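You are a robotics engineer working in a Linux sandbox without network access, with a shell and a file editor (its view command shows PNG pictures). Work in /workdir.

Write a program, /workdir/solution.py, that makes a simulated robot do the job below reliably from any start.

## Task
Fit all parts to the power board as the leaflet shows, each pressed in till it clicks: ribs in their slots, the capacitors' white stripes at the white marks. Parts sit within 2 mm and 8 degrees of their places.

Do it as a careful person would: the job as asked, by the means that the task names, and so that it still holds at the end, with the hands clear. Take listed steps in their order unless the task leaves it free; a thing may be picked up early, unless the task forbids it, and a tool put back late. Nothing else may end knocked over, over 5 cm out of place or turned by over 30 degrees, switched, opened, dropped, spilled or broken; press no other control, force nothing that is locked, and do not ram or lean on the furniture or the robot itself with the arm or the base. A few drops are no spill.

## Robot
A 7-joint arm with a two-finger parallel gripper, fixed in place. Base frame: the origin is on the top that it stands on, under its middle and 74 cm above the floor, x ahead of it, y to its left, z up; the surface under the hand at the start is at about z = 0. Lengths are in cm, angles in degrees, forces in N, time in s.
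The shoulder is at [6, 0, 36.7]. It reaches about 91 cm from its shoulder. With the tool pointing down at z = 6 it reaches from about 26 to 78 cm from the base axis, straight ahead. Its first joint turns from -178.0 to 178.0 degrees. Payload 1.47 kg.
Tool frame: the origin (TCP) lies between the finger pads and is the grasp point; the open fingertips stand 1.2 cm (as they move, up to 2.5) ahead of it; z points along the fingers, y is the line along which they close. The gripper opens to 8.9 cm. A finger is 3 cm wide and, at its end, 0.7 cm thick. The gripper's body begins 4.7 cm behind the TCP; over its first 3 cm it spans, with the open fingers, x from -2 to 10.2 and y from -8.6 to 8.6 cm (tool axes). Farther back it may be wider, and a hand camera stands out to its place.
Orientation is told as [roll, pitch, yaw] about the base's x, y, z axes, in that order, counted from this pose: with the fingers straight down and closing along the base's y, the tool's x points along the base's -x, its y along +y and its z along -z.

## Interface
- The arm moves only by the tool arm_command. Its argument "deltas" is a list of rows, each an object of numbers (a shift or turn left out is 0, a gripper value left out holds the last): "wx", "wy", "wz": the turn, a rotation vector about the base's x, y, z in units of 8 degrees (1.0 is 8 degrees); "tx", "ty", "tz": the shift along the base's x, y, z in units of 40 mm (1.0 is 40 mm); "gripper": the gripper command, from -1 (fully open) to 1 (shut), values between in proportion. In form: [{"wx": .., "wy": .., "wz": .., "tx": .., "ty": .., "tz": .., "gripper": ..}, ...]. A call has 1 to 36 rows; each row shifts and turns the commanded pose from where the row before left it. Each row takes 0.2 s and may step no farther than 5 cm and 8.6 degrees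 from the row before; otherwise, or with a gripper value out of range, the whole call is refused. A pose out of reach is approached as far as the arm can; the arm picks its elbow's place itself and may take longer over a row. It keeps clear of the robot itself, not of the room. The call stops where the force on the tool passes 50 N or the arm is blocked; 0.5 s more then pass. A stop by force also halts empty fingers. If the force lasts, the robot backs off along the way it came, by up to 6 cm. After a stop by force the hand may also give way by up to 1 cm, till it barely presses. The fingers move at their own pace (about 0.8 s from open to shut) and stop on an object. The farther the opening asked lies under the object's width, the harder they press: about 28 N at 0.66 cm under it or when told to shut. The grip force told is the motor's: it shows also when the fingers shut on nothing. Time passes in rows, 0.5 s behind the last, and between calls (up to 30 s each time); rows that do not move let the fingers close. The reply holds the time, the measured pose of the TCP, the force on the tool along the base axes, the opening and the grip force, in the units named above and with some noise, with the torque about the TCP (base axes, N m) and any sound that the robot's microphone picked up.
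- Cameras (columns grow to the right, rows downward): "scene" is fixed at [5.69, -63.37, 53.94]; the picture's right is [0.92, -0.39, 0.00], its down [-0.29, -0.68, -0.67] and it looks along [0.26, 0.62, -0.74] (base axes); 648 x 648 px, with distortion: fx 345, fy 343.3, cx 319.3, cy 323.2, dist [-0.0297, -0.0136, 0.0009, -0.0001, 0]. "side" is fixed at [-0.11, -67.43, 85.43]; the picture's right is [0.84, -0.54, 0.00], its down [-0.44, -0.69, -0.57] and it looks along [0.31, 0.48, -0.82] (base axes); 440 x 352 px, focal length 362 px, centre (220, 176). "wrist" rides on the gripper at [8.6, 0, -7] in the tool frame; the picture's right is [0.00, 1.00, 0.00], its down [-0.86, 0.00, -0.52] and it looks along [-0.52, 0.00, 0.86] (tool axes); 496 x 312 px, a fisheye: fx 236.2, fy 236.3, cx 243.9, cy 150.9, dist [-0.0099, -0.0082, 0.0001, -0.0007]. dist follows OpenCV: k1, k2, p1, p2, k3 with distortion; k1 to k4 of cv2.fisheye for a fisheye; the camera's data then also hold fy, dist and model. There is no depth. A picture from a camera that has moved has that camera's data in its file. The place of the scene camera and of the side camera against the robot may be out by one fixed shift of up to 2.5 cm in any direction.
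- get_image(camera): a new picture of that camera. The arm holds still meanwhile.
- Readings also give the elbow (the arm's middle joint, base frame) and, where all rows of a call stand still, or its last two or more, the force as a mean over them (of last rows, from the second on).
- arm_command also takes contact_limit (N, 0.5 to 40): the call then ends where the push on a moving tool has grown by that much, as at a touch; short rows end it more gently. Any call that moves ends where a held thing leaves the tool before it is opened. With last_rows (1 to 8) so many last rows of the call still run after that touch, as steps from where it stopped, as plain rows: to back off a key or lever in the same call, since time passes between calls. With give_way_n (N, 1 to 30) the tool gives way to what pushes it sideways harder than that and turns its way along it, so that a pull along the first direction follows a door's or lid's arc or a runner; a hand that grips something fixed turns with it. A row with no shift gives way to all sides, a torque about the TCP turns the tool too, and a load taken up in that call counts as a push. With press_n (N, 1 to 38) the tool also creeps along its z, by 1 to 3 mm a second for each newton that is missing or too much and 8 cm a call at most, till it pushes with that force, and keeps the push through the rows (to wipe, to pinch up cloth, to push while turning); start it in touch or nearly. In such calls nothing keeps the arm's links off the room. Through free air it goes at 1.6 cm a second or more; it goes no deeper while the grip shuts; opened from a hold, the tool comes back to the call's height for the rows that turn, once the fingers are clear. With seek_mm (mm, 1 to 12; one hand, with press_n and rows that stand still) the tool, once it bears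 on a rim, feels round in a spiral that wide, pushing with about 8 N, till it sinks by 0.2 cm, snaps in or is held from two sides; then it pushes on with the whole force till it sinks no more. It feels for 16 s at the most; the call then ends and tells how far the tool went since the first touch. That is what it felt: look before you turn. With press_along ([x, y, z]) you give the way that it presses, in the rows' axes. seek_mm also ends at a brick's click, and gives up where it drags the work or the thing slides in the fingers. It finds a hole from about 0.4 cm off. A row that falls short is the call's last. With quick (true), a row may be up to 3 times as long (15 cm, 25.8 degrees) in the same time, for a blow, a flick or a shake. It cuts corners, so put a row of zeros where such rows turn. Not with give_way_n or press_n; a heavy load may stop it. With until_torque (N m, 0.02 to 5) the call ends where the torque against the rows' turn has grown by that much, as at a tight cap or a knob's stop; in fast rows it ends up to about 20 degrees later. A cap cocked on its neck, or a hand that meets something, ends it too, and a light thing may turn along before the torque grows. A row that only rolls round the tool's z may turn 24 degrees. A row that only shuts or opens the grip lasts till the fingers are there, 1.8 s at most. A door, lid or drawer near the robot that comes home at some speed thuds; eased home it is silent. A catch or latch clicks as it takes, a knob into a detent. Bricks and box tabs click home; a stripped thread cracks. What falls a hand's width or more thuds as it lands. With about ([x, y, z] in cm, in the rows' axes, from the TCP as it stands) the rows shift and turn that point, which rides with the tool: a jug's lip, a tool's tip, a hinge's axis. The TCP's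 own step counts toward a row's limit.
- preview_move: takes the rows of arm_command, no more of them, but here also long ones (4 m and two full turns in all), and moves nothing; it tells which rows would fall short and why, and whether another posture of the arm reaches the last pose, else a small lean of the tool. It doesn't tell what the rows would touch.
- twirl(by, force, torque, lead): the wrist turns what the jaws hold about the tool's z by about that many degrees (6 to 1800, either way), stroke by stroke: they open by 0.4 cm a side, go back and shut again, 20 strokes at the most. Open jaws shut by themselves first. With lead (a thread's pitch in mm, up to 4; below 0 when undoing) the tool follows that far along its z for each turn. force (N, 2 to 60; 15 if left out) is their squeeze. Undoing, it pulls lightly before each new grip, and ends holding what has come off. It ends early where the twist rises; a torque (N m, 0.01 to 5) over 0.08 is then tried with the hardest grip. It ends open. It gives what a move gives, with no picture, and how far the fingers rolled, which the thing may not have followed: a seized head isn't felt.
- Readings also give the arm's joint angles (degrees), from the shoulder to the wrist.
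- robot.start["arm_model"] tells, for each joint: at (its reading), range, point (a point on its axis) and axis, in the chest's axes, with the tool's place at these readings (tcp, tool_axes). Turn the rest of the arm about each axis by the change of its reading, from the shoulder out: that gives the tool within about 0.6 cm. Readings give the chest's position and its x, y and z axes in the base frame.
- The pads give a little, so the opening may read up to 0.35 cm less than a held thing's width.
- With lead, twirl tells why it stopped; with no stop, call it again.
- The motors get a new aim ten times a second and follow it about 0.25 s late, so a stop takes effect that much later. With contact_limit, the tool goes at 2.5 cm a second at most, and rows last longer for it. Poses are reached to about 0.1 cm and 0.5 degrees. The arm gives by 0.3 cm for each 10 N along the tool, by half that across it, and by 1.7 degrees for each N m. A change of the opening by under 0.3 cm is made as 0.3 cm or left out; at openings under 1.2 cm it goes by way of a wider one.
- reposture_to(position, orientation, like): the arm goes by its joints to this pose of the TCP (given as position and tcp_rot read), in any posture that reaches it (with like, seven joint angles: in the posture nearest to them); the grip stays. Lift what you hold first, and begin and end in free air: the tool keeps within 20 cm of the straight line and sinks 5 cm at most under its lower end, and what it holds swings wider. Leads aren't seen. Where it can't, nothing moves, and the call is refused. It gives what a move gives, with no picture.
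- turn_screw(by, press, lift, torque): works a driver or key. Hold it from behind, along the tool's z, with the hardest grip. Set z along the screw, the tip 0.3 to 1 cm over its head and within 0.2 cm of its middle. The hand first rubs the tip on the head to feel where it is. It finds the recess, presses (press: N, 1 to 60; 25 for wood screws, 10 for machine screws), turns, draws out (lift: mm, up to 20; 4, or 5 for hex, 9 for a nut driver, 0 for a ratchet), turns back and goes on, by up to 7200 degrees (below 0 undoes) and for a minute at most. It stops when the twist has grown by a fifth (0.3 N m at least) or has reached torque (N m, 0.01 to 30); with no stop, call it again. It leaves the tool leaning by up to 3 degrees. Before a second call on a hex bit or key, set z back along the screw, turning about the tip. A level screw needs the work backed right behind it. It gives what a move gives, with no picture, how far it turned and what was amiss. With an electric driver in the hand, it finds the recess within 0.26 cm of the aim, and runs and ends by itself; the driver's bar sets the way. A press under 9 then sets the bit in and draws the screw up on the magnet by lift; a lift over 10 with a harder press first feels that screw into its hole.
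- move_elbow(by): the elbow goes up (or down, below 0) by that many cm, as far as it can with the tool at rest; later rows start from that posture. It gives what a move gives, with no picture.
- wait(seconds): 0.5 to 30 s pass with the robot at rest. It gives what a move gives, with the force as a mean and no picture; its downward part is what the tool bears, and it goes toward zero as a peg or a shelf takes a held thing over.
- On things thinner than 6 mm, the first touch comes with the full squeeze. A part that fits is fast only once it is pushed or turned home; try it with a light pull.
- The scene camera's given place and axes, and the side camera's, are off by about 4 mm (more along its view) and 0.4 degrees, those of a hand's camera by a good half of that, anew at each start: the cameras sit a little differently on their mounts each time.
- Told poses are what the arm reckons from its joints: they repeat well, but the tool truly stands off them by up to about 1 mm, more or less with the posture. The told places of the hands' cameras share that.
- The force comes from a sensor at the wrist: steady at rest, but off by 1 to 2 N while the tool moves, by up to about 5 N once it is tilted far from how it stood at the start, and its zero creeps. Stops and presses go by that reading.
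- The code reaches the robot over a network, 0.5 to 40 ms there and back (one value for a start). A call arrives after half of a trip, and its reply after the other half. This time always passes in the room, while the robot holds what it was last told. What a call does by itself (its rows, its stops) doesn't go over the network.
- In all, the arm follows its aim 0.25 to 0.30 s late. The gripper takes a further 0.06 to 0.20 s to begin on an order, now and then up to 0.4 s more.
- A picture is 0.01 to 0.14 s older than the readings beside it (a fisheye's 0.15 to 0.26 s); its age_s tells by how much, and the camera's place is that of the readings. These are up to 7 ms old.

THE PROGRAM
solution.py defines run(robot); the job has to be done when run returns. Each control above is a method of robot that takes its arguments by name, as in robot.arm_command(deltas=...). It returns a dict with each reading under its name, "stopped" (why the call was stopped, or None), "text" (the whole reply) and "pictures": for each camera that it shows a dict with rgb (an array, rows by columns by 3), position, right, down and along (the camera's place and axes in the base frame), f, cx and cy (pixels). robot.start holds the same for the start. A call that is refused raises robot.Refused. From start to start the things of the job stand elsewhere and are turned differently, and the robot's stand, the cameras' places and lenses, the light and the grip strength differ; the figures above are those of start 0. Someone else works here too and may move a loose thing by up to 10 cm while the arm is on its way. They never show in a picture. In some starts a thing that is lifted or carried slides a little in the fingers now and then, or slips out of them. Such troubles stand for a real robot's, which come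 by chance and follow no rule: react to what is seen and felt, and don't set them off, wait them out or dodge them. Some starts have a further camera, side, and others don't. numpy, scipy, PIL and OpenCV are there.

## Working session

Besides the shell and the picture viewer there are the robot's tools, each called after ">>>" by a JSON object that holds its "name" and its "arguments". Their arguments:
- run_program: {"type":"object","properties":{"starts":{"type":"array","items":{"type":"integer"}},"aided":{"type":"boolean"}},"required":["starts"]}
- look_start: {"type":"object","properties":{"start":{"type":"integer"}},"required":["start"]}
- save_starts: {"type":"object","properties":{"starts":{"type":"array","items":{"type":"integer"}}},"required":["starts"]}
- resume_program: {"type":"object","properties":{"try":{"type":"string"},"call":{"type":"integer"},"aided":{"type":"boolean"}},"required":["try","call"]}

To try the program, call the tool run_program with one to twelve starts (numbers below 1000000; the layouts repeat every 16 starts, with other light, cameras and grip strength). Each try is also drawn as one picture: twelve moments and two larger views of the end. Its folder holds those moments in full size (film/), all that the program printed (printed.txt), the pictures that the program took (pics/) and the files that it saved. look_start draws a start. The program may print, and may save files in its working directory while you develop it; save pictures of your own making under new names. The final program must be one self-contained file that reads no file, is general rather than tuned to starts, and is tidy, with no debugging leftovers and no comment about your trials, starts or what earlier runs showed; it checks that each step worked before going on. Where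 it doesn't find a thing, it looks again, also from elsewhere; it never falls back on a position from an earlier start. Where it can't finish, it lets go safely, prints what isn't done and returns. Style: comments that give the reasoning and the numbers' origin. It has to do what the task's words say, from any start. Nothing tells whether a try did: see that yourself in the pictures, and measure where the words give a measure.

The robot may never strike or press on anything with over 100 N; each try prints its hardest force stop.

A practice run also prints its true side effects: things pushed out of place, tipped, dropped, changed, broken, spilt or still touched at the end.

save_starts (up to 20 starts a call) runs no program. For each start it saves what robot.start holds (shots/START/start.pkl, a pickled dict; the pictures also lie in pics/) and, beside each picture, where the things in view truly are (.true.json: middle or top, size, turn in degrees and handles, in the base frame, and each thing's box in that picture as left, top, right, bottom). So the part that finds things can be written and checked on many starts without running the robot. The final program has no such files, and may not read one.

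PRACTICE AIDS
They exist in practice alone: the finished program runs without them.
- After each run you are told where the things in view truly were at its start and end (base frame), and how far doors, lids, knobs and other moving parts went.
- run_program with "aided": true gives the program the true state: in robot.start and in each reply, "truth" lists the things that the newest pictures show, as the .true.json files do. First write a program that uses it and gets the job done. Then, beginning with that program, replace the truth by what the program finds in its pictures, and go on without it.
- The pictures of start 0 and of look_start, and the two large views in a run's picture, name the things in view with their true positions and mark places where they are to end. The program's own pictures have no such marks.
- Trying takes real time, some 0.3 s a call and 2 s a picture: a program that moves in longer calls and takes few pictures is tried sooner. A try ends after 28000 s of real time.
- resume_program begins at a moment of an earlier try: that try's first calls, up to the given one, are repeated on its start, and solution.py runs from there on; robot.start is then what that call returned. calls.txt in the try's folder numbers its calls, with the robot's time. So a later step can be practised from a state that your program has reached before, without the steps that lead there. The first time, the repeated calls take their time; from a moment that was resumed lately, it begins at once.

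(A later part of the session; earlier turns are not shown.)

```bash
cd /workdir/dev; cat src/55_plan.py
```

```text
# ------------------------------------------------------------------------- planning

@functools.lru_cache(maxsize=None)
def grasps_of(kind):
    """The ways to hold a kind of part: the tool's poses in its frame, the widths, and costs.

    Both pads must bear, well inside their edges, on the widest thing between them. A wide
    patch near the part's middle holds best; pins and blades are a last resort, and so is a
    shallow bite, from which the fingers may spring off.
    """
    points, found = skin(kind.solids, 0.2), []
    inset = 0.03 if kind in CARDS else 0.15     # a card that lies flat has no more to offer
    for closing, first, extra in ((X, Z, 0), (Z, X, 1.5), (Y, Z, 0))[:3 - (kind is CAPACITOR)]:
        for angle in range(0, 360, 15):
            ahead = turn(closing, angle) @ first
            R = np.array([np.cross(closing, ahead), closing, ahead]).T
            x, y, z = (points @ R).T
            for side, deep in itertools.product(np.linspace(-1.2, 1.2, 5), np.arange(-1.5, 2.2, 0.2)):
                within = np.minimum(np.minimum(1.5 - np.abs(x - side), deep - z), z - deep + 3.8)
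                if within.max() < 0.2:
                    continue
                faces = y[within > -0.12].min(), y[within > -0.12].max()
                borne = [(within > inset) & (np.abs(y - face) < 0.04) for face in faces]
                patches = [np.c_[x, z][on] for on in borne]
                if min(map(len, patches)) < 4:
                    continue
                hold, middles = min(np.sqrt(p.var(0).sum()) for p in patches), [p.mean(0) for p in patches]
                if hold > 0.22 and across(*middles) < 0.6:
                    width, middle = faces[1] - faces[0], np.mean(middles, 0)
                    G = pose(R @ (side, np.mean(faces), deep - tip_reach(width)), R)
                    cost = extra + 0.6 / hold + 0.2 * np.linalg.norm(middle) + 0.4 * abs(side - middle[0])
                    cost += 10 * max(min(0.6, kind.half[1]) - min(within[on].max() for on in borne), 0)
                    found += [(G @ pose(yaw=flip), round(width, 1), cost) for flip in (0, 180)]
    return tuple(np.array(column) for column in zip(*found))


def roll_of(part):
    """The turn about its axis that brings a lying capacitor's y up."""
    return pose(yaw=heading(part.T[2, :2]) - 90 if part.kind is CAPACITOR else 0)


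def grasps_on(part):
    """A capacitor is round: lying, it's held about level; on end, from any side."""
    G, widths, costs = grasps_of(part.kind)
    if part.kind is not CAPACITOR:
        return G, widths, costs
    if abs(part.T[2, 2]) < 0.9:
        spins = [(roll_of(part) @ pose(yaw=yaw), abs(yaw) / 20) for yaw in (0, -20, 20)]
    else:
        steep = G[:, 2, 2] * np.sign(part.T[2, 2]) < (-0.8 if part.T[2, 2] > 0 else -0.4)
        G, widths, costs = G[steep], widths[steep], costs[steep]
        spins = [(pose(yaw=yaw), 0) for yaw in range(0, 180, 15)]
    return (np.vstack([spin @ G for spin, _ in spins]), np.tile(widths, len(spins)),
            np.hstack([costs + extra for _, extra in spins]))


MARGINS = (0, 0.1, 0.25, 0.4, 0.6)      # the arm and a fit are each good to about 0.1


def tightness(margins):
    """What it costs to work with so little room."""
    return np.interp(margins, MARGINS, (1e3, 2.5, 0.9, 0.3, 0))


def opening_for(width, margin):
    return width + 2 * margin + 0.3


def margins_at(room, tools, widths):
    """The widest margin that the hand keeps at each pose, opened by as much; 0 for none."""
    kept = np.zeros(len(tools))
    for width in np.unique(widths):
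        left = np.flatnonzero(widths == width)
        for margin in MARGINS[1:]:
            left = left[room.takes_hand(tools[left], width, opening_for(width, margin), margin)]
            kept[left] = margin
    return kept


def way_out(tool):
    """The steepest way up along which the pads keep their distance from a part's sides."""
    return unit(Z - tool[2, 1] * tool[:3, 1])


def rise_from(part, tool):
    """The shift that takes the fingertips from a grasp to 1.2 cm over the part."""
    tips = carry(tool, hand_points(2.0, 2.0)[0])[:, 2].min()
    return max(3, carry(part.T, part.kind.points)[:, 2].max() + 1.2 - tips) * way_out(tool)


class Move:
    """A grasp G (the tool in the part's frame) with its margin, and the goal that it serves."""

    def __init__(self, cost, part, G, width, margin, goal):
        self.cost, self.part, self.G, self.width, self.margin, self.goal = cost, part, G, width, margin, goal


class Slide:
    """The shut fingers go from one pose to another, having come down opened so far; the thing ends over foot."""

    def __init__(self, first, last, opening, foot):
        self.first, self.last, self.opening, self.end = first, last, opening, foot + 1.5 * Z


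class Planner:
    """Chooses grasps and goals. failed: the tool poses and widths of grasps that have gone wrong."""

    def __init__(self, bench):
        self.bench, self.chain, self.failed = bench, bench.arm.chain, []

    def effort(self, tool, room):
        posture, cost = self.chain.best(tool, room, step=8.0)
        if posture is not None and not 45 < posture[3] < 130:   # stretched or folded, it must still be able to rise
            cost = max(cost, self.chain.best(shifted(tool, 5 * way_out(tool)), room, step=8.0)[1])
        return cost / 2

    def next_move(self, part, socket, without=()):
        """Into the socket if it stands upright; else stand it up; else lay it where that can be done."""
        room = self.bench.room(without=(part, *without))
        move = self.seat(part, socket, room) if lean(part.T[:3, 2]) < 20 else None
        if move is None:
            move = self.choose(part, self.stands(part, room), room, base=4)
        return self.lay_aside(part, room) if move is None or move.cost > 13 and self.lay_aside(part, room) else move

    def seat(self, part, socket, room):
        seat = self.bench.places[BOARD] @ socket.seat
        seats = [Goal(seat @ pose(yaw=yaw), 0, BOARD, socket, True) for yaw in (0, 180)[:1 + part.kind.twofold]]
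        return self.choose(part, seats, room, steepest=31)

    def parkings(self, part, hold, origin):
        """Goals at which a part that is in the hand can be got rid of, its old place first."""
        room, grasp = self.bench.room(), (inverse(hold)[None], np.round([self.bench.arm.width], 1), np.zeros(1))
        part.T = self.bench.arm.tool @ hold
        for goals in itertools.chain([[origin], self.stands(part, room)], self.beds(part, room)):
            move = self.choose(part, goals, room, grasps=grasp)
            if move:
                yield move.goal

    def lay_aside(self, part, room):
        moves = [self.choose(part, goals, room, base=8) for goals in self.beds(part, room)]
        return min(filter(None, moves), key=lambda move: move.cost, default=None)

    def stands(self, part, room):
        """Places to stand a part up. A capacitor is too unsteady on its pins without a ring round it."""
        if part.kind is not CAPACITOR:
            return [Goal(pose(spot + part.kind.half[2] * Z, yaw=yaw), cost / 2)
                    for spot, cost in self.bench.spots(room, part.T[:3, 3]) for yaw in range(0, 360, 30)]
        goals = []
        for fixture, place in self.bench.places.items():
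            for socket in fixture.sockets:
                seat = place @ socket.seat
                empty = room.height(seat[:3, 3], 1.0) < seat[2, 3] - 1 and across(seat[:3, 3], part.T[:3, 3]) > 1
                if socket.kind is CAPACITOR and empty:
                    above = [pose(seat[:3, 3] + 3 * Z, turn(Z, yaw) @ DOWN) for yaw in (0, 120, 240)]
                    cost = min(5, *(self.effort(tool, room) for tool in above)) + 4 * (fixture is BOARD)
                    goals += [Goal(seat @ pose(yaw=yaw), cost, fixture, socket) for yaw in range(0, 360, 24)]
        return goals

    def beds(self, part, room):
        """For each side that a part can lie on, places where a leaning hand can take it up.
        On the table a card is too thin for that, so it's laid on top of a ring nest."""
        spots = self.bench.spots(room, part.T[:3, 3])
        if part.kind in CARDS and RING_BLOCK in self.bench.places:
            spots = [(carry(self.bench.places[RING_BLOCK] @ ring.floor, CAPACITOR.depth * Z), 0)
                     for ring in RING_BLOCK.sockets if ring.kind is CAPACITOR]
        on_rib = 1.5 * (part.kind.rib is not None)
        sides = [(turn(X, 90), 0), (turn(X, -90), on_rib), (turn(Y, 90), 1.5), (turn(Y, -90), 1.5)]
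        for R, extra in sides[:2] if part.kind in (CHOKE, *CARDS) else sides:
            goals, height = [], -(part.kind.points @ R[2]).min()
            for (spot, cost), yaw in itertools.product(spots, range(0, 360, 15 if part.kind in CARDS else 45)):
                T = pose(spot + height * Z, turn(Z, yaw) @ R)
                leaning = pose(T[:3, 3] + 1.7 * Z, turn(Z, heading(T[:3, 2])) @ turn(Y, 58) @ DOWN)
                if not spot[2] or room.takes_hand(leaning[None], 5.1, 6, 0.25)[0]:
                    goals.append(Goal(T @ inverse(roll_of(part)), extra + cost / 2 + self.effort(leaning, room)))
            yield goals

    def push(self, place, room):
        """The easiest push that brings a wedged thing into the open, or None. A place above the table
        is the middle of a thing on the board or a block, which can pass over all that is lower."""
        bench, out = self.bench, unit((place - self.chain.shoulder) * [1, 1, 0])
        # The fingers' height over the place, their turn against the way, and how far behind and aside they start.
        stances = list(itertools.product((0.8, 1.3, 1.8), (90, 270), [4.4], [0]))
        lengths, leeway, beside_it = (5, 7.5, 10, 13), 0.9, room
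        if place[2]:        # between sockets there is less choice, and their walls guide it
            stances = list(itertools.product((-0.6, -0.18, 0.1), (90, 270, 0, 180), (2.8, 3.6, 4.4),
                                             (0, -0.6, 0.6, -1.1, 1.1)))
            lengths, leeway, beside_it = (3, *lengths), 0.5, bench.room()
        cheapest, push = 14, None
        for far, yaw in itertools.product(lengths, range(0, 360, 10)):
            way = turn(Z, yaw) @ X
            track = place + np.outer(np.linspace(1.5, far, 12), way)
            if room.height(track, leeway).max() > place[2] or not bench.table[plan_cell(track[-1] + 5 * way)]:
                continue
            cramped = 2 * sum(room.height(track[-1], within) > 0 for within in (2, 3, 4))
            for (height, spin, behind, aside), slant in itertools.product(stances, (0, -20, 20, -40, 40)):
                narrow = spin % 180 == 0        # edge first, the fingers are 1.4 wide instead of 3
                cost = cramped + far / 5 + height + abs(slant) / 40 + narrow + abs(aside)
                if cost >= cheapest:
                    continue
                R = turn(np.cross(Z, out), slant) @ turn(Z, yaw + spin) @ DOWN
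                tool = pose(place + height * Z + aside * np.cross(Z, way) - tip_reach(0) * R[:, 2], R)
                first, last = shifted(tool, -behind * way), shifted(tool, (far - 2.2 - 0.8 * narrow) * way)
                if (beside_it.takes_hand(first[None], 0, 0, 0.25)[0]
                        and room.takes_hand(line(first, last, 0.6), 0, 0, 0.25).all()):
                    cost += max(self.effort(first, room), self.effort(last, room))
                    if cost < cheapest:
                        cheapest, push = cost, Slide(first, last, 0, track[-1] * [1, 1, 0])
        return push

    def drag(self, foot, room):
        """For a thing too far off for a proper grasp: a pinch with the very fingertips, as deep
        as they reach and however askew, that drags it nearer. Or None."""
        inward = heading(self.chain.shoulder - foot)
        ways = [far * turn(Z, inward + yaw) @ X for far in (12, 8, 5) for yaw in (0, -25, 25, -50, 50)]
        ways = [way for way in ways if not room.height(np.linspace(foot + way / 3, foot + way, 9), 3).any()]
        if across(foot, self.chain.shoulder) < 65:
            return None
        for deep, opening, yaw, slant in itertools.product((1.2, 0.6, 0, -0.6, -1.2, -1.8), (WIDEST, 6.5),
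                                                           (0, -15, 15, -30, 30), (45, 52, 58, 64)):
            R = turn(Z, inward + yaw) @ turn(Y, slant) @ DOWN
            tips = foot + deep * unit(R[:, 2] * [1, 1, 0]) + (1.5 * R[2, 0] + 0.4) * Z      # a finger is 3 wide
            first = pose(tips - tip_reach(0) * R[:, 2], R)
            for way in ways if self.effort(first, room) < 5 else ():
                last = shifted(first, way + 0.2 * Z)
                tools = np.array([first, *line(first, last, 1.0)])
                if room.takes_hand(tools, 0, opening, 0.25).all() and self.effort(last, room) < 5:
                    return Slide(first, last, opening, foot + way)
        return None

    def choose(self, part, goals, room, steepest=70, base=0, grasps=None):
        """The cheapest move to one of the goals (which all lean alike), or None."""
        if not goals:
            return None
        G, widths, costs = grasps or grasps_on(part)
        leans = [lean(-(T @ G)[:, :3, 2]) for T in (part.T, goals[0].T)]
        able = (leans[0] < 70) & (leans[1] < steepest) & (np.abs((part.T @ G)[:, 2, 1]) < 0.65)
        costs = base + costs + (leans[0] / 60) ** 2 + (leans[1] / 10 if steepest < 45 else (leans[1] / 45) ** 2)
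        G, widths, costs = G[able], widths[able], costs[able]
        tools = part.T @ G
        margins = margins_at(room, tools, widths)
        for n in np.flatnonzero((margins > 0) & (np.abs(tools[:, 2, 1]) > 0.1)):
            path = line(tools[n], shifted(tools[n], 3 * way_out(tools[n])), 1.0)
            margins[n] = min(margins[n], margins_at(room, path, np.full(len(path), widths[n])).min())
        costs += tightness(margins)
        for tool, width in self.failed:
            near = (np.linalg.norm(tools[:, :3, 3] - tool[:3, 3], axis=1) < 2.5) & (np.abs(widths - width) < 0.35)
            costs += 2 * (near & (np.einsum("nij,ij->n", tools[:, :3, :3], tool[:3, :3]) > 2.88))
        # Grasps that point the same way cost the arm about the same.
        ways = np.unique(np.round(G[:, :3, :3], 2).reshape(-1, 9) + 0.0, axis=0, return_inverse=True)[1].ravel()
        for way in np.unique(ways[margins > 0]):
            same = np.flatnonzero(ways == way)
            costs[same] += self.effort(tools[same[costs[same].argmin()]], room)
        best = Move(100, *[None] * 5)
        for goal in sorted(goals, key=lambda goal: goal.cost):
            left, tried = np.flatnonzero(costs + goal.cost < best.cost), set()
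            totals = costs[left] + goal.cost + tightness(margins_at(room, goal.T @ G[left], widths[left]))
            for total, n in sorted(zip(totals, left)):
                if total < best.cost and ways[n] not in tried:
                    tried.add(ways[n])
                    total += self.effort(goal.T @ G[n], room)
                    if total < best.cost:
                        best = Move(total, part, G[n], widths[n], margins[n], goal)
        return best if best.part else None
```

```bash
cd /workdir/dev; cat src/60_hand.py
```

```text
# ------------------------------------------------------------------------- handling

class Hand:
    """Takes, carries, sets down and presses. hold: the held part's pose in the tool frame.
    doubt: by how much its height may be off, once it has slid. origin: where it was taken from.
    share: how badly it fitted the last picture."""

    def __init__(self, bench):
        self.bench, self.arm, self.eye = bench, bench.arm, bench.eye
        self.part = self.hold = self.width = self.doubt = self.origin = self.share = None

    def holds(self):
        return self.part is not None and self.arm.width > max(0.5 * self.width, self.width - 0.6)

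    def last_look(self, part):
        """The shift to where the part is seen from just over it; it may have been moved meanwhile."""
        view, others = self.eye.snap(), self.bench.solids(without=part)
        matches = watching([view], part.kind, part.T, others, 0.05, 0.6)
        if not matches:
            return 0 * Z
        fit = align(matches, part.T, CLOSING_IN, (part.T, UNTURNED))
        shift, aside = weighed(view, part.T[:3, 3], fit.T[:3, 3], np.diag([0.15, 0.15, 0.04]) ** 2)
        # A part in its place gives a share under 0.55 and lies under 0.4 aside. One that
        # has been found there again after such a doubt just shows badly from here.
        lenience = 0.15 * part.doubted
        if fit.share > 0.6 + lenience or fit.edges < 0.38 - lenience or aside > 0.45 + lenience:
            part.doubted += 1
            raise Moved("it isn't where it was")
        standing = part.kind in TERMINALS and lean(part.T[:3, 2]) < 20
        if standing and screws_seen([view], part.kind, fit.T, others) < -0.05:
            raise Trouble("it stands on its head")
        return shift * [1, 1, 0]

    def grasp(self, move):
        arm, bench, part = self.arm, self.bench, move.part
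        tool = part.T @ move.G
        rise = rise_from(part, tool)
        arm.opening = opening_for(move.width, move.margin)
        arm.travel(shifted(tool, rise), bench.room())
        part.T = shifted(part.T, self.last_look(part))
        tool = part.T @ move.G
        arm.must(arm.glide(shifted(tool, 0.8 * rise), rest=1))
        part.studied = False
        if arm.glide(tool, pace=0.5, contact_limit=6, rest=1):
            raise Trouble("the fingers met something")
        arm.settle(tool)
        arm.set_opening(max(move.width - 1.1, 0))      # that's the full squeeze, but they can't slam shut
        if abs(arm.width - move.width) > 0.3 + 0.03 * move.width:
            gripped = arm.width
            arm.set_opening(max(opening_for(move.width, move.margin), gripped + 0.4))
            raise Trouble(f"the grip is {gripped:.2f} wide, not {move.width:.2f}")
        # The pads centre it and square it up; what is off in their plane stays so.
        planned, axis = inverse(move.G), move.G[2, :3] * (part.kind is CAPACITOR)
        off = offset(inverse(arm.tool) @ part.T, planned)
        bench.parts.remove(part)
        self.part, self.width, self.doubt, self.share = part, arm.width, 0, 1
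        self.set_hold(nudged(planned, off * [1, 0, 1, 0, 1, 0] + np.r_[0, 0, 0, axis * (axis @ off[3:])]))

    def take(self, move):
        arm, part = self.arm, move.part
        self.grasp(move)
        self.origin = self.bench.nest_at(part.T[:3, 3], [part.kind]) or Goal(part.T)
        self.origin.T = part.T
        limit = 35 if self.origin.fixture is BOARD else 14      # a socket grips, and the board is fixed
        arm.must(arm.glide(shifted(arm.aim, 2.4 * Z), pace=0.4, contact_limit=limit, rest=1))

    def set_hold(self, hold):
        self.hold, self.arm.load = hold, carry(hold, self.part.kind.points)

    def check_hold(self, view):
        """See how the part sits in the fingers: it may have slid down or tipped in the pads' plane.
        A single picture easily mistakes how it's tipped, so only a clear gain counts for that."""
        if not self.holds():
            raise Trouble("it has slipped out")
        kind, tool = self.part.kind, self.arm.tool
        T, axes, up = tool @ self.hold, tool[:3, :3], way_out(tool)
        matches = watching([view], kind, T, self.bench.solids(), 0.05, 2.4)
        starts = [shifted(T, -slide * up) for slide in (0, 0.7, 1.4, 2.1)]
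        fit = min((align(matches, start, CLOSING_IN, (start, UNTURNED)) for start in starts),
                  key=lambda fit: fit.left + 0.5 * np.sum(np.cross(up, (fit.T - T)[:3, 3]) ** 2))
        tipped = align(matches, fit.T, CLOSING_IN, (fit.T, belief([0.5, 0.5, 0.5, 0.05, 15, 0.05], axes)))
        rotation = T[:3, :3]
        if apart(tipped.T, T)[1] > 10 and tipped.left < 0.8 * fit.left:
            fit, rotation = tipped, tipped.T[:3, :3]
        before, self.share = self.share, fit.share
        if fit.share > max(FITS, before + 0.3):
            raise Trouble("it has been wrenched round in the fingers")
        gripped = axes @ np.diag([0.12, 0.02, 0.12]) ** 2 @ axes.T
        shift, aside = weighed(view, T[:3, 3], fit.T[:3, 3], gripped)
        slide = weighed(view, T[:3, 3], fit.T[:3, 3], 3 * gripped + np.outer(up, up))[0]
        slid = aside > 0.28 and slide @ up < -0.25
        # A slide must explain the picture clearly better than any shift at the old height does.
        as_high = belief([0.2, 0.2, 0.005, 0.05, 0.05, 0.05])
        mistaken = slid and fit.left > 0.88 * align(matches, T, CLOSING_IN, (T, as_high)).left
        # A card shows only its edge, which tells less than the look before the grasp did.
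        if fit.share < FITS + 0.12 and not mistaken and (slid or kind not in CARDS):
            self.set_hold(inverse(tool) @ pose(T[:3, 3] + (slide if slid else shift), rotation))
            self.doubt = max(self.doubt, 0.4 * slid)

    def check_socket(self, view, goal):
        """The goal as this picture shows it, which cancels the arm's own error at this posture."""
        place, at = self.bench.places[goal.fixture], goal.socket.floor[:3, 3]
        near = Model(goal.fixture.frame + [solid for socket in goal.fixture.sockets
                                           if across(socket.floor[:3, 3], at) < 7.5 for solid in socket.solids])
        others = self.bench.solids(without=goal.fixture) + moved(self.part.kind.solids, self.arm.tool @ self.hold)
        match = Match(view, near, place, others, slack=1)
        steady = belief([0.15, 0.15, 0.03, 0.05, 0.05, 0.3])
        fit, other = (align([match], T, CLOSING_IN[1:], (T, steady), edges_only=True)
                      for T in (place, match.slid_into_place(place, 0.8)))
        fit = other if other.edges > fit.edges + 0.04 else fit
        if goal.fixture is not BOARD and fit.edges < 0.3:       # in its place it gives over 0.4
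            raise Moved("the block isn't where it was")
        T = fit.T @ inverse(place) @ goal.T
        return shifted(goal.T, (T - goal.T)[:3, 3] * [1, 1, 0])

    def approach(self, goal):
        """Bring the part down on its goal till it touches; gives the goal's pose as seen from there."""
        arm, room = self.arm, self.bench.room()
        rim = goal.socket.kind.depth if goal.socket else 0
        arm.travel(shifted(goal.T, (rim + 1.5) * Z) @ inverse(self.hold), room)
        for _ in range(3):
            view, before, arm.zero = self.eye.snap(), self.hold, arm.force
            self.check_hold(view)
            T = self.check_socket(view, goal) if goal.socket else goal.T
            shift, tip = apart(self.hold, before)
            if shift < 0.3 and tip < 4:
                break
            arm.must(arm.glide(shifted(T, (rim + 1.5) * Z) @ inverse(self.hold), rest=1))
        if not room.takes_hand((T @ inverse(self.hold))[None], self.width, self.width + 0.3, 0)[0]:
            raise Trouble("the way it sits in the fingers leaves them no room")
        over = shifted(T, (rim + 0.5) * Z) @ inverse(self.hold)
        if not arm.glide(over, pace=0.4, contact_limit=4, rest=1):
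            arm.settle(over)
            arm.glide(shifted(arm.aim, -(rim + 1.3) * Z), pace=0.15, contact_limit=3)
        if not self.holds():
            raise Trouble("it has slipped out")
        return T

    def height_over(self, T):
        return (self.arm.tool @ self.hold)[2, 3] - T[2, 3]

    def works_in(self, T, force, width):
        """Whether a part that has touched a socket gets inside: pushed straight, else by feeling
        round, width mm wide. Inside, it rests on the catch, at most 0.7 over its seat."""
        arm, clicks, touched = self.arm, self.arm.clicks, self.height_over(T)
        arm.press(force)
        low_enough = np.clip(touched - 0.3, 0.4 - self.doubt, 0.72 + self.doubt)
        inside = arm.clicks > clicks or self.height_over(T) < low_enough
        if not inside:
            sank = "sank" in (arm.press(force, seek_mm=width) or "")
            inside = arm.clicks > clicks or self.height_over(T) < (1.0 if sank else 0.72) + self.doubt * sank
        arm.press(1)
        return inside

    def enter(self, goal):
        """Bring the part into its socket or nest, or on to the table; gives the goal's true pose.
        A block stands loose, and a hard push or a wide spiral would drag it along."""
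        arm, kind, clicks = self.arm, self.part.kind, self.arm.clicks
        for force, width in ((14, 3), (14, 5), (14, 7)) if goal.final else ((6, 2), (6, 3), (6, 3)):
            T = self.approach(goal)
            # It touches too early if it has slid down in the fingers unseen.
            self.doubt = np.clip(self.height_over(T) - kind.depth, self.doubt, 0.8)
            if not goal.final and self.height_over(T) < (0.7 if goal.socket else 2.5):
                return T
            if goal.socket and (arm.clicks > clicks or self.works_in(T, force, width)):
                return T
            arm.must(arm.glide(shifted(arm.aim, (kind.depth + 1 - self.height_over(T)) * Z), pace=0.5))
        raise Trouble("it doesn't go down there")

    def set_down(self, goal):
        part = self.part
        part.T = self.enter(goal)
        # A part that was misread touches down too early or too late. What stands flat stays
        # as it's put; a capacitor may lean in its nest, and anything may roll.
        part.sure &= abs(self.height_over(part.T)) < 0.3
        part.studied = part.sure and goal.T[2, 2] > 0.99 and part.kind is not CAPACITOR
        part.doubted = 0
        self.let_go()

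    def let_go(self):
        """Open as far as there is room, and rise."""
        arm, rise = self.arm, 5 * way_out(self.arm.tool)
        if self.part:
            rise = rise_from(self.part, arm.tool)
            margin = margins_at(self.bench.room(), arm.tool[None], np.round([arm.width], 1))[0]
            arm.set_opening(opening_for(arm.width, margin))
            self.bench.parts.append(self.part)
        self.part = arm.load = None
        arm.glide(shifted(arm.aim, rise), pace=0.8, rest=1)

    def insert(self, goal):
        """Into the board's socket, and home. At 25 to 33 N a part slides in the grip; what
        needs more is pressed with the fingertips."""
        arm, part, clicks = self.arm, self.part, self.arm.clicks
        T = self.enter(goal)
        if arm.clicks == clicks:
            arm.bear_down(38, (T @ inverse(self.hold))[2, 3] - 0.15)
        part.T = self.bench.places[BOARD] @ goal.socket.seat
        self.let_go()
        if arm.clicks == clicks and not self.press_home(part):
            raise Trouble("it doesn't go home")
        part.socket = goal.socket

    def press_home(self, part):
        """Press on its top with the shut fingertips (a card's edge must lie across their seam).
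        Tells whether it's home: it clicks, or its top is felt to be where it belongs."""
        arm, room, clicks = self.arm, self.bench.room(without=[part]), self.arm.clicks
        top = carry(part.T, part.kind.half[2] * Z)
        yaws = (90, 270, 60, 120, 240, 300) if part.kind in CARDS else range(0, 360, 30)
        tools = np.array([pose(top + tip_reach(0) * Z, part.T[:3, :3] @ turn(Z, yaw) @ DOWN) for yaw in yaws])
        costs = tightness(margins_at(room, tools, np.zeros(len(tools))))
        costs += [arm.chain.best(tool, room, arm.joints)[1] for tool in tools]
        tool = tools[costs.argmin()]
        arm.set_opening(0)
        arm.travel(shifted(tool, 1.8 * Z), self.bench.room())
        arm.settle(shifted(tool, 1.8 * Z))
        arm.zero = arm.force
        there = bool(arm.glide(shifted(arm.aim, -2.2 * Z), pace=0.2, contact_limit=3))
        if there:
            arm.bear_down(42, tool[2, 3] - 0.4)
        home = there and (arm.clicks > clicks or abs(arm.tool[2, 3] - tool[2, 3]) < 0.25)
        arm.glide(shifted(arm.aim, 3 * Z), pace=0.8, rest=1)
        return home

    def slide(self, slide):
        arm = self.arm
        arm.set_opening(slide.opening)
        arm.travel(shifted(slide.first, 5 * Z), self.bench.room())
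        if not arm.glide(slide.first, pace=0.5, contact_limit=4, rest=1):
            arm.set_opening(0)
            arm.glide(slide.last, pace=0.5, contact_limit=14, rest=1)
            arm.set_opening(slide.opening)
        back = unit((slide.first - slide.last)[:3, 3]) * (not slide.opening)        # off what has been pushed
        arm.glide(shifted(arm.aim, 6 * Z + back), pace=1.0, rest=1)

    def twist(self, move):
        """Turn a capacitor in its socket."""
        part = move.part
        self.grasp(move)
        part.T = pose(part.T[:3, 3], move.goal.T[:3, :3])
        self.arm.must(self.arm.follow(line(self.arm.aim, part.T @ inverse(self.hold), swing=2), rest=2))
        part.T = move.goal.T
        self.let_go()
```

```bash
cd /workdir/dev; cat src/70_job.py
```

```text
# ------------------------------------------------------------------------------ job

REACH = 95      # the fingertips get 93 from the shoulder, and a part's end is 2 nearer than its middle


class Job:
    def __init__(self, robot):
        self.arm = Arm(robot)
        self.bench = Bench(self.arm, Eye(self.arm))
        self.planner, self.hand = Planner(self.bench), Hand(self.bench)

    def examine(self, place, radius=9):
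        try:
            self.bench.examine(place, radius)
        except Trouble as trouble:
            print("No close look:", trouble)

    def lead(self, kind):
        """The likeliest blob for a kind of part that hasn't been examined, or None."""
        bench, centre = self.bench, self.bench.places[BOARD][:3, 3]
        blobs = [blob for blob in bench.blobs if blob.hue == kind.hue and across(blob.place, centre) < OURS - 2
                 and np.linalg.norm(blob.place - self.arm.chain.shoulder) < REACH
                 and all(across(blob.place, place) > 3 for place in bench.examined)]

        def promise(blob):
            """What lies far off or stands high is more likely another job's; shade in a fixture looks black."""
            far = across(blob.place, centre)
            foreign = far / 200 + max(far - 44, 0) / 20 + max(blob.place[2] - 3.5, 0) / 10
            shade = blob.hue == "black" and bool(bench.nest_at(blob.place, KINDS) or bench.over_board(blob.place))
            looks = sum(across(blob.place, place) < 3 for place in bench.examined_before)
            return blob.strength - foreign - 0.2 * (shade + looks)

        return max(blobs, default=None, key=promise)

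    def wedged(self, kind):
        """Plain blobs for a kind of part that a close look couldn't make out, and that lie against something."""
        bench = self.bench
        return [blob for blob in bench.blobs if blob.hue == kind.hue and blob.strength > 0.4
                and across(blob.place, bench.places[BOARD][:3, 3]) < 40
                and any(across(blob.place, place) < 3 for place in bench.examined)
                and bench.room(without=[blob]).height(blob.place, 3) > 0]

    def shove(self, thing, place):
        """Slide a part or blob to where it can be got at, and look at it anew; tells whether it could."""
        bench, planner = self.bench, self.planner
        room = bench.room(without=[thing] + [blob for blob in bench.blobs if across(blob.place, place) < 2.5])
        foot = place * [1, 1, 0]
        slide = planner.drag(foot, room) or planner.push(foot, room)
        if not slide and isinstance(thing, Part) and room.height(place, 1.0) > 0:
            slide = planner.push(place, room)
        if slide:
            self.hand.slide(slide)
            bench.parts = [part for part in bench.parts if part is not thing]
            bench.blobs = [blob for blob in bench.blobs if blob is not thing] + [Blob("black", slide.end, 1)]
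            self.examine(slide.end)
        return bool(slide)

    def choose(self, socket):
        """The best move towards filling a socket. It looks on while what it knows is awkward."""
        bench, kind, vain, shoves, searches = self.bench, socket.kind, 0, 0, 0
        for _ in range(30):
            parts = [part for part in bench.loose() if part.kind is kind]
            moves = list(filter(None, (self.planner.next_move(part, socket) for part in parts)))
            # What has fallen on the board is in the way, and goes first.
            move = min(moves, default=None,
                       key=lambda m: m.cost + 2 * (not m.part.sure) - 20 * bench.over_board(m.part.T[:3, 3]))
            missing = sum(s.kind is kind for s in BOARD.sockets) - sum(part.kind is kind for part in bench.parts)
            blob = self.lead(kind)
            if not parts and shoves < 2 and any(self.shove(thing, thing.place) for thing in self.wedged(kind)):
                shoves += 1
            elif missing > 0 and blob and vain < 4 and (move is None or move.cost > 11 and blob.real):
                self.examine(blob.place)
                vain += sum(part.kind is kind for part in bench.loose()) <= len(parts)
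            elif move and move.part.studied:
                return move
            elif move:
                move.part.studied = True
                self.examine(move.part.T[:3, 3])
            elif parts:
                move = self.make_room(parts, socket)
                if move:
                    return move
                if shoves > 5 or not any(self.shove(part, part.T[:3, 3]) for part in parts):
                    self.examine(parts[0].T[:3, 3])
                    raise Trouble("the fingers can't get at it")
                shoves += 1
            elif searches < 2:
                bench.search()
                self.examine(carry(bench.places[BOARD], 4 * Z), 15)
                vain, searches = 0, searches + 1
            else:
                break
        raise Trouble("it's nowhere to be seen")

    def make_room(self, parts, socket):
        """A move that takes a neighbour out of the way of one of these parts, or None."""
        bench = self.bench
        for part in parts:
            place = part.T[:3, 3]
            dubious = [blob for blob in bench.blobs if across(blob.place, place) < 6 or blob.strength < 0.3]
            move = self.planner.next_move(part, socket, dubious)
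            if move:
                return move
            for other in sorted(bench.loose(), key=lambda other: across(other.T[:3, 3], place))[1:]:
                if across(other.T[:3, 3], place) < 9 and self.planner.next_move(part, socket, [other]):
                    move = self.planner.lay_aside(other, bench.room(without=[other]))
                    if move:
                        return move
        return None

    def fill(self, socket):
        """Move after move till the socket holds its part; gives that part."""
        hand, stuck = self.hand, 0
        for _ in range(20):
            move = None
            try:
                move = self.choose(socket)
                hand.take(move)
                if move.goal.final:
                    hand.insert(move.goal)
                    return move.part
                hand.set_down(move.goal)
            except Trouble as trouble:
                print(f"{socket.kind.name}: {trouble}")
                stuck += move is None
                if stuck > 3:
                    break
                if move:
                    self.recover(move, isinstance(trouble, Moved))
        raise Trouble(f"the {socket.kind.name} can't be fitted")

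    def empty_hand(self):
        """Put what is held where it's safe, let go, and rise."""
        arm, hand, part = self.arm, self.hand, self.hand.part
        if hand.holds():
            arm.glide(shifted(arm.tool, 2 * Z), pace=0.5, contact_limit=10, rest=1)
            for goal in itertools.islice(self.planner.parkings(part, hand.hold, hand.origin), 3):
                try:
                    hand.set_down(goal)
                except Trouble as trouble:
                    print("Can't put it there:", trouble)
                if not hand.holds():
                    break
            else:
                arm.glide(shifted(arm.tool, -arm.tool[2, 3] * Z), pace=0.5, contact_limit=3)
        if hand.part:
            part.T = arm.tool @ hand.hold
            part.T[2, 3] = min(self.bench.room().height(part.T[:3, 3]), 3) + part.kind.half.min()
        hand.let_go()

    def recover(self, move, moved):
        """Empty the hand and look at what has become of the part; at the whole table,
        if a block may have been moved."""
        bench, part, held = self.bench, move.part, self.hand.part
        touched = not part.studied
        if touched or not moved:
            self.planner.failed.append(((self.hand.origin.T if held else part.T) @ move.G, move.width))
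        self.empty_hand()
        part.sure, part.studied = part.sure and not touched, False
        self.examine(part.T[:3, 3], 12.5)
        if moved and (held or part not in bench.parts and bench.nest_at(part.T[:3, 3], [part.kind])):
            bench.search()

    def align_stripe(self, part):
        """Check a seated capacitor's stripe against the mark, and turn it if it's over 3.5 degrees off."""
        bench, seat = self.bench, part.T
        for _ in range(4):
            try:
                part.T = bench.read_stripe(part)
                if apart(part.T, seat)[1] < 3.5:
                    return
                move = self.planner.seat(part, part.socket, bench.room(without=[part]))
                if move:
                    self.hand.twist(move)
            except Trouble as trouble:
                print("capacitor:", trouble)
                self.hand.let_go()

    def inspect(self):
        """See that every part is still home; feel for those that don't show it plainly."""
        bench, views = self.bench, []
        for place in carry(bench.places[BOARD], [(-5, 0, 4), (5, 0, 4), (0, 0, 4)]):
            views.append(bench.eye.look_at(place, bench.room(), views, distances=(22, 27)))
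        for part in [part for part in bench.parts if part.socket]:
            fit = bench.refit(part, views, 0.3)
            doubtful = fit.share > FITS + 0.15 or apart(fit.T, part.T)[0] > 0.3 or lean(fit.T[:3, 2]) > 3
            if doubtful and not self.hand.press_home(part):
                part.socket, part.sure, part.studied = None, False, False

    def empty_sockets(self):
        return [socket for socket in BOARD.sockets if all(part.socket is not socket for part in self.bench.parts)]

    def run(self):
        self.bench.survey()
        for _ in range(3):
            for socket in self.empty_sockets():
                part = self.fill(socket)
                if part.kind is CAPACITOR:
                    self.align_stripe(part)
            self.inspect()
            if not self.empty_sockets():
                break

    def finish(self):
        """Leave the hand empty and clear, and tell what isn't done."""
        self.empty_hand()
        self.arm.glide(shifted(self.arm.aim, 8 * Z))
        left = [socket.kind.name for socket in self.empty_sockets()]
        print("Not fitted: " + ", ".join(left) if left else "All parts are fitted.")


def run(robot):
    job = Job(robot)
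    try:
        job.run()
    except (Trouble, robot.Refused) as trouble:
        print("Stopped:", trouble)
    job.finish()
```

```bash
cd /workdir/dev; cat src/50_bench.py
```

```text
# ---------------------------------------------------------------------------- bench

# The robot's own stand, its foot and the pole on the stand (from the scene camera).
STAND = [box((-15, 14.3), (-13.4, 22), (0, 10.5), BLACK), tube(6, 0, (0, 30), 7.5, WHITE),
         tube(-12, 17, (0, 90), 6, BLACK)]
# Places to look over, in the board's frame: along it, and further round where that isn't enough.
ALONG = [(-30, 3, 0), (-11, -7, 0), (11, -7, 0), (30, 3, 0)]
ROUND = [(38, 14, 0), (25, -22, 0), (0, -25, 0), (-30, -22, 0), (-38, 16, 0)]
BEYOND = (58, 5, 0)     # from over the board, the fingers hide the foot of the next job's leaflet
OURS = 55       # no part lies further than this from the board's middle


class Goal:
    """Where a part is to go: on the table or into a fixture's socket. final: to be pressed home."""

    def __init__(self, T, cost=0.0, fixture=None, socket=None, final=False):
        self.T, self.cost, self.fixture, self.socket, self.final = T, cost, fixture, socket, final


class Bench:
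    """What is known of the table and the things on it."""

    def __init__(self, arm, eye):
        self.arm, self.eye = arm, eye
        self.places, self.leaflets, self.wall = {}, [], []
        self.parts, self.blobs = [], []
        self.examined, self.examined_before = [], []        # places, since the last look round and before it
        self.table = self.bare = self.clutter = None        # two masks and a height, over PLAN

    def solids(self, without=None):
        """What may hide a thing in a picture."""
        fixtures = [moved(fixture.solids, T) for fixture, T in self.places.items() if fixture is not without]
        parts = [moved(part.kind.solids, part.T) for part in self.parts if part is not without]
        return sum(fixtures + parts, STAND[:1] + self.leaflets)

    def room(self, without=()):
        """What the hand must keep clear of. Till the leaflets are found they may be anywhere."""
        if self.clutter is None:
            return Room(STAND + [tube(6, 0, (0, 27), 95, WHITE)])
        fixtures = [moved(fixture.hull, T) for fixture, T in self.places.items()]
        parts = [moved(part.kind.solids, part.T) for part in self.parts if part not in without]
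        # Over the board's own green and black, a faint blob is as a rule only the board.
        blobs = [blob.solid for blob in self.blobs if blob.real and blob not in without
                 and (blob.strength > 0.45 or not self.over_board(blob.place))]
        return Room(sum(fixtures + parts, STAND + self.leaflets + self.wall + blobs), self.clutter)

    def over_board(self, place):
        return np.all(np.abs(carry(inverse(self.places[BOARD]), place)[:2]) < (13.4, 8.1))

    def loose(self):
        return [part for part in self.parts if not part.socket]

    def nest_at(self, place, kinds):
        """The nest or socket at a place, for one of these kinds, or None."""
        nests = (Goal(T @ socket.seat, 0, fixture, socket) for fixture, T in self.places.items()
                 for socket in fixture.sockets if socket.kind in kinds)
        return next((nest for nest in nests if across(nest.T[:3, 3], place) < 1.3), None)

    def find_board(self):
        """Swing round the robot, nearest first, till a picture shows the board."""
        shoulder, room = self.arm.chain.shoulder, self.room()
        here = heading(self.arm.tool[:3, 3] - shoulder)
        for radius in (38, 52):
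            for azimuth in sorted(range(-105, 106, 35), key=lambda a: abs(a - here)):
                place = shoulder * [1, 1, 0] + turn(Z, azimuth) @ X * radius
                view = self.eye.overlook(place, room, furthest=48)
                view.gain = TABLE[1] / np.percentile(view.rgb[..., 1], 70)
                board, _, agreement = find_fixture(BOARD, [view], across(PLAN, place) < 28)
                if agreement > 0.38:        # the board gives 0.5 and more, other things under 0.3
                    self.eye.gain = table_gain([view], board)
                    return board
        raise Trouble("the board isn't to be seen")

    def overlook(self, board, places):
        """A picture of each of a row of places; it begins at the row's nearer end."""
        places, room = carry(board, places), self.room()
        way = 1 if across(places[0], self.arm.tool[:3, 3]) < across(places[-1], self.arm.tool[:3, 3]) else -1
        return [self.eye.overlook(place, room) for place in places[::way]][::way]

    def survey(self):
        """Find the board, the leaflets, the blocks and where parts seem to be. The camera's
        mount is measured now, while the board is bare and so just like its model."""
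        board = self.find_board()
        *views, beyond = self.overlook(board, [*ALONG, BEYOND])
        self.eye.gain = table_gain(views, board)
        for view in [*views, beyond]:
            view.gain = self.eye.gain
        nearest = sorted(views, key=lambda view: apart(view.T, board)[0])[:2]
        self.places[BOARD] = board = levelled(fit_fixture(BOARD, nearest, board)[0].T)
        leaflets = [T for T, contrast in find_leaflets([*views, beyond], board) if contrast > 0.2]
        self.leaflets = [solid for T in leaflets for solid in moved(LEAFLET, T)]
        # The leaflets stand with their backs to a wall.
        back = max([carry(inverse(board), T[:3, 3])[1] for T in leaflets] + [12]) + 19.5
        self.wall = moved([box(110, (back, back + 8), (0, 90), WHITE)], board)
        self.take_stock(views)      # roughly, to keep clear of things
        close, room = [], self.room()
        for x in (-5, 5, 5, -5):
            close.append(self.eye.look_at(carry(board, (x, 0, 3)), room, close, distances=(22, 27)))
        self.places = {BOARD: self.eye.calibrate(close, board, self.solids(without=BOARD))}
        for view in views + close:
            view.T = view.told @ self.eye.mount
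        blocks = self.take_stock(views)
        self.blobs = self.sightings(views + close, board[:3, 3], OURS)
        for block in blocks:
            self.examine_block(block)

    def search(self):
        """Look over the whole table again, for something that isn't where it was or is missing."""
        for block in self.take_stock(self.overlook(self.places[BOARD], ALONG + ROUND)):
            self.examine_block(block)

    def take_stock(self, views):
        """Find the table, blobs and blocks in views from above; gives the blocks in new places."""
        board, fresh = self.places[BOARD], []
        x, y, _ = np.moveaxis(carry(inverse(board), PLAN), -1, 0)
        beside = (np.abs(x) < 45) & (y > -28) & (y < 18) & ((np.abs(x) > 18) | (y < -13))
        # In its place a block scores well over these; the two share one plate, so the plainer goes last.
        for block, enough in ((CARD_BLOCK, 0.8), (RING_BLOCK, 0.65)):
            T, likeness, agreement = find_fixture(block, views, beside, self.solids(without=block))
            known = block in self.places and np.all(np.less(apart(T, self.places[block]), (0.6, 3)))
            if likeness + agreement > enough and not known:
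                self.places[block] = T
                fresh.append(block)
            if block in self.places:
                beside &= across(PLAN, self.places[block][:3, 3]) > 12
        self.map_table(views)
        self.blobs = self.sightings(views, board[:3, 3], OURS)
        self.examined, self.examined_before = [], self.examined_before + self.examined
        # Another job's things begin 38 cm from the board. The furthest are tall, and as grey as the table.
        far = across(PLAN, board[:3, 3])
        self.clutter = np.where(far > OURS, 10, 4.5 * ((far > 38) & ~self.bare))
        for T, radius in [(T, 13) for T in self.places.values()] + [(part.T, 5) for part in self.parts]:
            self.clutter[across(PLAN, T[:3, 3]) < radius] = 0
        return fresh

    def map_table(self, views):
        """The table is the hull of its larger bare patches."""
        self.bare = bare_table(views)
        regions, _ = ndimage.label(self.bare)
        sizes = np.bincount(regions.ravel()) * PLAN_CELL ** 2
        self.bare &= sizes[regions] > 150
        self.table = np.zeros(self.bare.shape, np.uint8)
        if self.bare.any():
            cv2.fillConvexPoly(self.table, cv2.convexHull(cv2.findNonZero(np.uint8(self.bare))), 1)

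    def sightings(self, views, centre, radius):
        def unreadable(hue):        # from afar, the board's sockets and their shade run together
            return self.leaflets + (moved(BOARD.frame, self.places[BOARD]) if hue == "black" and radius == OURS else [])

        return [blob for blob in sightings(views, self.solids(), unreadable, centre, radius)
                if across(blob.place, centre) < radius - 1 and self.table[plan_cell(blob.place)]]

    def examine_block(self, block):
        views, room, centre = [], self.room(), carry(self.places[block], 2 * Z)
        for _ in range(3):
            views.append(self.eye.look_at(centre, room, views, distances=(21, 26, 31)))
        self.places[block] = levelled(fit_fixture(block, views, self.places[block], self.solids(without=block))[0].T)
        self.digest(views, centre, 14)
        self.places[block] = levelled(fit_fixture(block, views, self.places[block], self.solids(without=block))[0].T)
        for part in self.loose():
            if block is CARD_BLOCK and across(part.T[:3, 3], centre) < 9 and part.sure and lean(part.T[:3, 2]) < 1:
                part.studied = True

    def examine(self, place, radius):
        """Look at a place from three sides, and from more while a part there is in doubt.
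        What has only been seen from further off may have been misread, and is made out anew."""
        self.examined.append(place)
        for part in self.loose():
            part.sure &= across(part.T[:3, 3], place) > 2.5
        views, room, ends = [], self.room(), ()
        for count in range(1, 7):
            views.append(self.eye.look_at(place, room, views, sides=ends, within=44))
            if count >= 3:
                self.digest(views[-4:], place, radius)
                there = [part for part in self.loose() if across(part.T[:3, 3], place) < 2.5]
                unknown = [blob for blob in self.blobs if blob.real and across(blob.place, place) < 2.5]
                if all(part.sure for part in there) and (there or not unknown or count > 3):
                    break
                # Which way round a part lies shows best at its ends.
                ends = [sign * part.T[:3, 2] for part in there if lean(part.T[:3, 2]) > 45 for sign in (-1, 1)]
        self.clutter[bare_table(views) & (across(PLAN, place) < 14) & (self.clutter < 10)] = 0
        for part in there:
            part.studied = True
            if part.kind is CAPACITOR and lean(part.T[:3, 2]) < 20:
                part.T = self.read_stripe(part)

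    def read_stripe(self, part):
        """An upright capacitor's pose, with its turn taken from a picture that faces the stripe."""
        facing, views = part.T[:3, :3] @ unit(Z - Y), []
        spinning = belief([0.3, 0.3, 0.3, 0.05, 0.05, 30], part.T[:3, :3])
        starts = [part.T @ pose(yaw=yaw) for yaw in (0, -25, 25)]
        for _ in range(3):
            views.append(self.eye.look_at(part.T[:3, 3], self.room(), views, sides=[facing], within=18))
            matches = watching(views[-1:], CAPACITOR, part.T, self.solids(without=part), 0.05, 0.5)
            fit = min((align(matches, T, CLOSING_IN[1:], (T, spinning)) for T in starts), key=lambda fit: fit.left)
            if fit.share < FITS:
                return pose(part.T[:3, 3], fit.T[:3, :3])
        raise Trouble("the capacitor's stripe can't be made out")

    def digest(self, views, centre, radius):
        """Bring what is known round a place up to date with close views of it."""
        doubtful, tried = [], []
        for part in self.loose():
            if across(part.T[:3, 3], centre) < radius - 1:
                fit = self.refit(part, views, 0.5) if part.sure else None
                if fit is None or fit.share > FITS and fit.area > 8 or apart(fit.T, part.T)[0] > 0.7:
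                    self.parts.remove(part)
                    doubtful.append(part)
                elif fit.share < FITS:
                    part.T = fit.T
        for _ in range(3):
            blobs, found = self.sightings(views, centre, radius), []
            for blob in blobs:
                blob.real = blob.strength > (0.36 if blob.hue == "black" else 0.15)     # seen close, parts give more
                if blob.real and all(across(blob.place, place) > 2 for place in tried):
                    part = self.make_out(blob, views, doubtful)
                    tried.append(blob.place if part is None else part.T[:3, 3])
                    if part is not None:
                        self.parts.append(part)
                        found.append(part)
            for part in found:      # each fits better once its neighbours are known
                part.T = self.refit(part, views, 0.3).T
                self.clutter[across(PLAN, part.T[:3, 3]) < 5] = 0
            if not found:
                break
        for part in doubtful:       # in a socket of its own colour, a part makes no plain blob
            if self.over_board(part.T[:3, 3]) and all(apart(part.T, other.T)[0] > 2 for other in self.parts):
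                fit = self.refit_cocked(part, views)
                if fit.share + apart(fit.T, part.T)[0] / 10 < FITS + 0.1 and fit.area > 6:
                    self.parts.append(Part(part.kind, fit.T, True))
        self.blobs = blobs + [blob for blob in self.blobs if across(blob.place, centre) > radius - 1
                              and all(across(blob.place, part.T[:3, 3]) > 2 for part in self.loose())]

    def make_out(self, blob, views, doubtful):
        """The part that a blob is, or None. A nest there says what to try first, and the
        parts that were thought to be there are tried too."""
        kinds, others = [kind for kind in KINDS if kind.hue == blob.hue], self.solids()
        views = [view for view in views if view.inside(view.project(blob.place), 25)]
        if len(views) < 2:
            return None
        nest = self.nest_at(blob.place, kinds)
        before = [(part.kind, part.T) for part in doubtful
                  if part.kind in kinds and across(part.T[:3, 3], blob.place) < 2]
        readings = [recognise(views, [nest.socket.kind], [(nest.socket.kind, nest.T)], others)] if nest else []
        for way in (Outline, Match):
            if not any(share < FITS for _, share in readings):
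                guesses = rough_guesses(views, kinds, blob.place, others, way) + before
                readings.append(recognise(views, kinds, guesses, others))
        part, share = min(readings, key=lambda reading: reading[1])
        apart_from_all = all(apart(part.T, other.T)[0] > 1.2 for other in self.parts)
        return part if share < FITS + 0.07 and apart_from_all else None

    def refit(self, part, views, doubt):
        """Fit a part that is within about doubt cm of its pose; level, if it rests flat."""
        matches = watching(views, part.kind, part.T, self.solids(without=part), 0.06, doubt + 0.2)
        prior = belief(doubt * np.array([1, 1, 1, 15, 15, 15]))
        fit = align(matches, part.T, (1, 1, 0.5, 0, 0, 0), (part.T, prior))
        nest = self.nest_at(fit.T[:3, 3], [part.kind])
        level = steadied(part.kind, fit.T, nest.socket.floor[2, 3] if nest else 0)
        return fit if level is None else align(matches, level, (0, 0, 0), (level, FLAT + belief([1, 1, 1, 9, 9, 9])))

    def refit_cocked(self, part, views):
        """Fit a part that hasn't gone home: it may stand too high, or lean any way about its foot."""
        foot = pose(-part.kind.half[2] * Z)
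        leaning = [part.T @ foot @ pose(0.6 * Z, turn(axis, 20)) @ inverse(foot) for axis in (X, -X, Y, -Y)]
        matches = watching(views, part.kind, part.T, self.solids(), 0.08, 1.5)
        best = improve([(part.kind, T) for T in [part.T, *leaning]], matches, CLOSING_IN)[0][1]
        return self.refit(Part(part.kind, best.T, True), views, 0.3)

    def spots(self, room, near, count=3):
        """Places on the bare table, with room round them, that the arm reaches with ease and by a short way."""
        free = self.bare & (room.height(PLAN) == 0)
        space = ndimage.distance_transform_edt(free) * PLAN_CELL
        costs = np.abs(across(PLAN, self.arm.chain.shoulder) - 46) / 10 + np.maximum(8 - space, 0) / 2
        far = across(PLAN, self.places[BOARD][:3, 3])       # further off, the table isn't well known
        costs += far / 40 + np.maximum(across(PLAN, near) - 15, 0) / 20 + 100 * ((space < 3.5) | (far > 38))
        costs += np.maximum(carry(inverse(self.places[BOARD]), PLAN)[..., 1], 0) / 10     # towards the leaflets
        spots = []
        while len(spots) < count and costs.min() < 100:
            spots.append((PLAN.reshape(-1, 3)[costs.argmin()], costs.min()))
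            costs[across(PLAN, spots[-1][0]) < 10] = 100
        return spots
```

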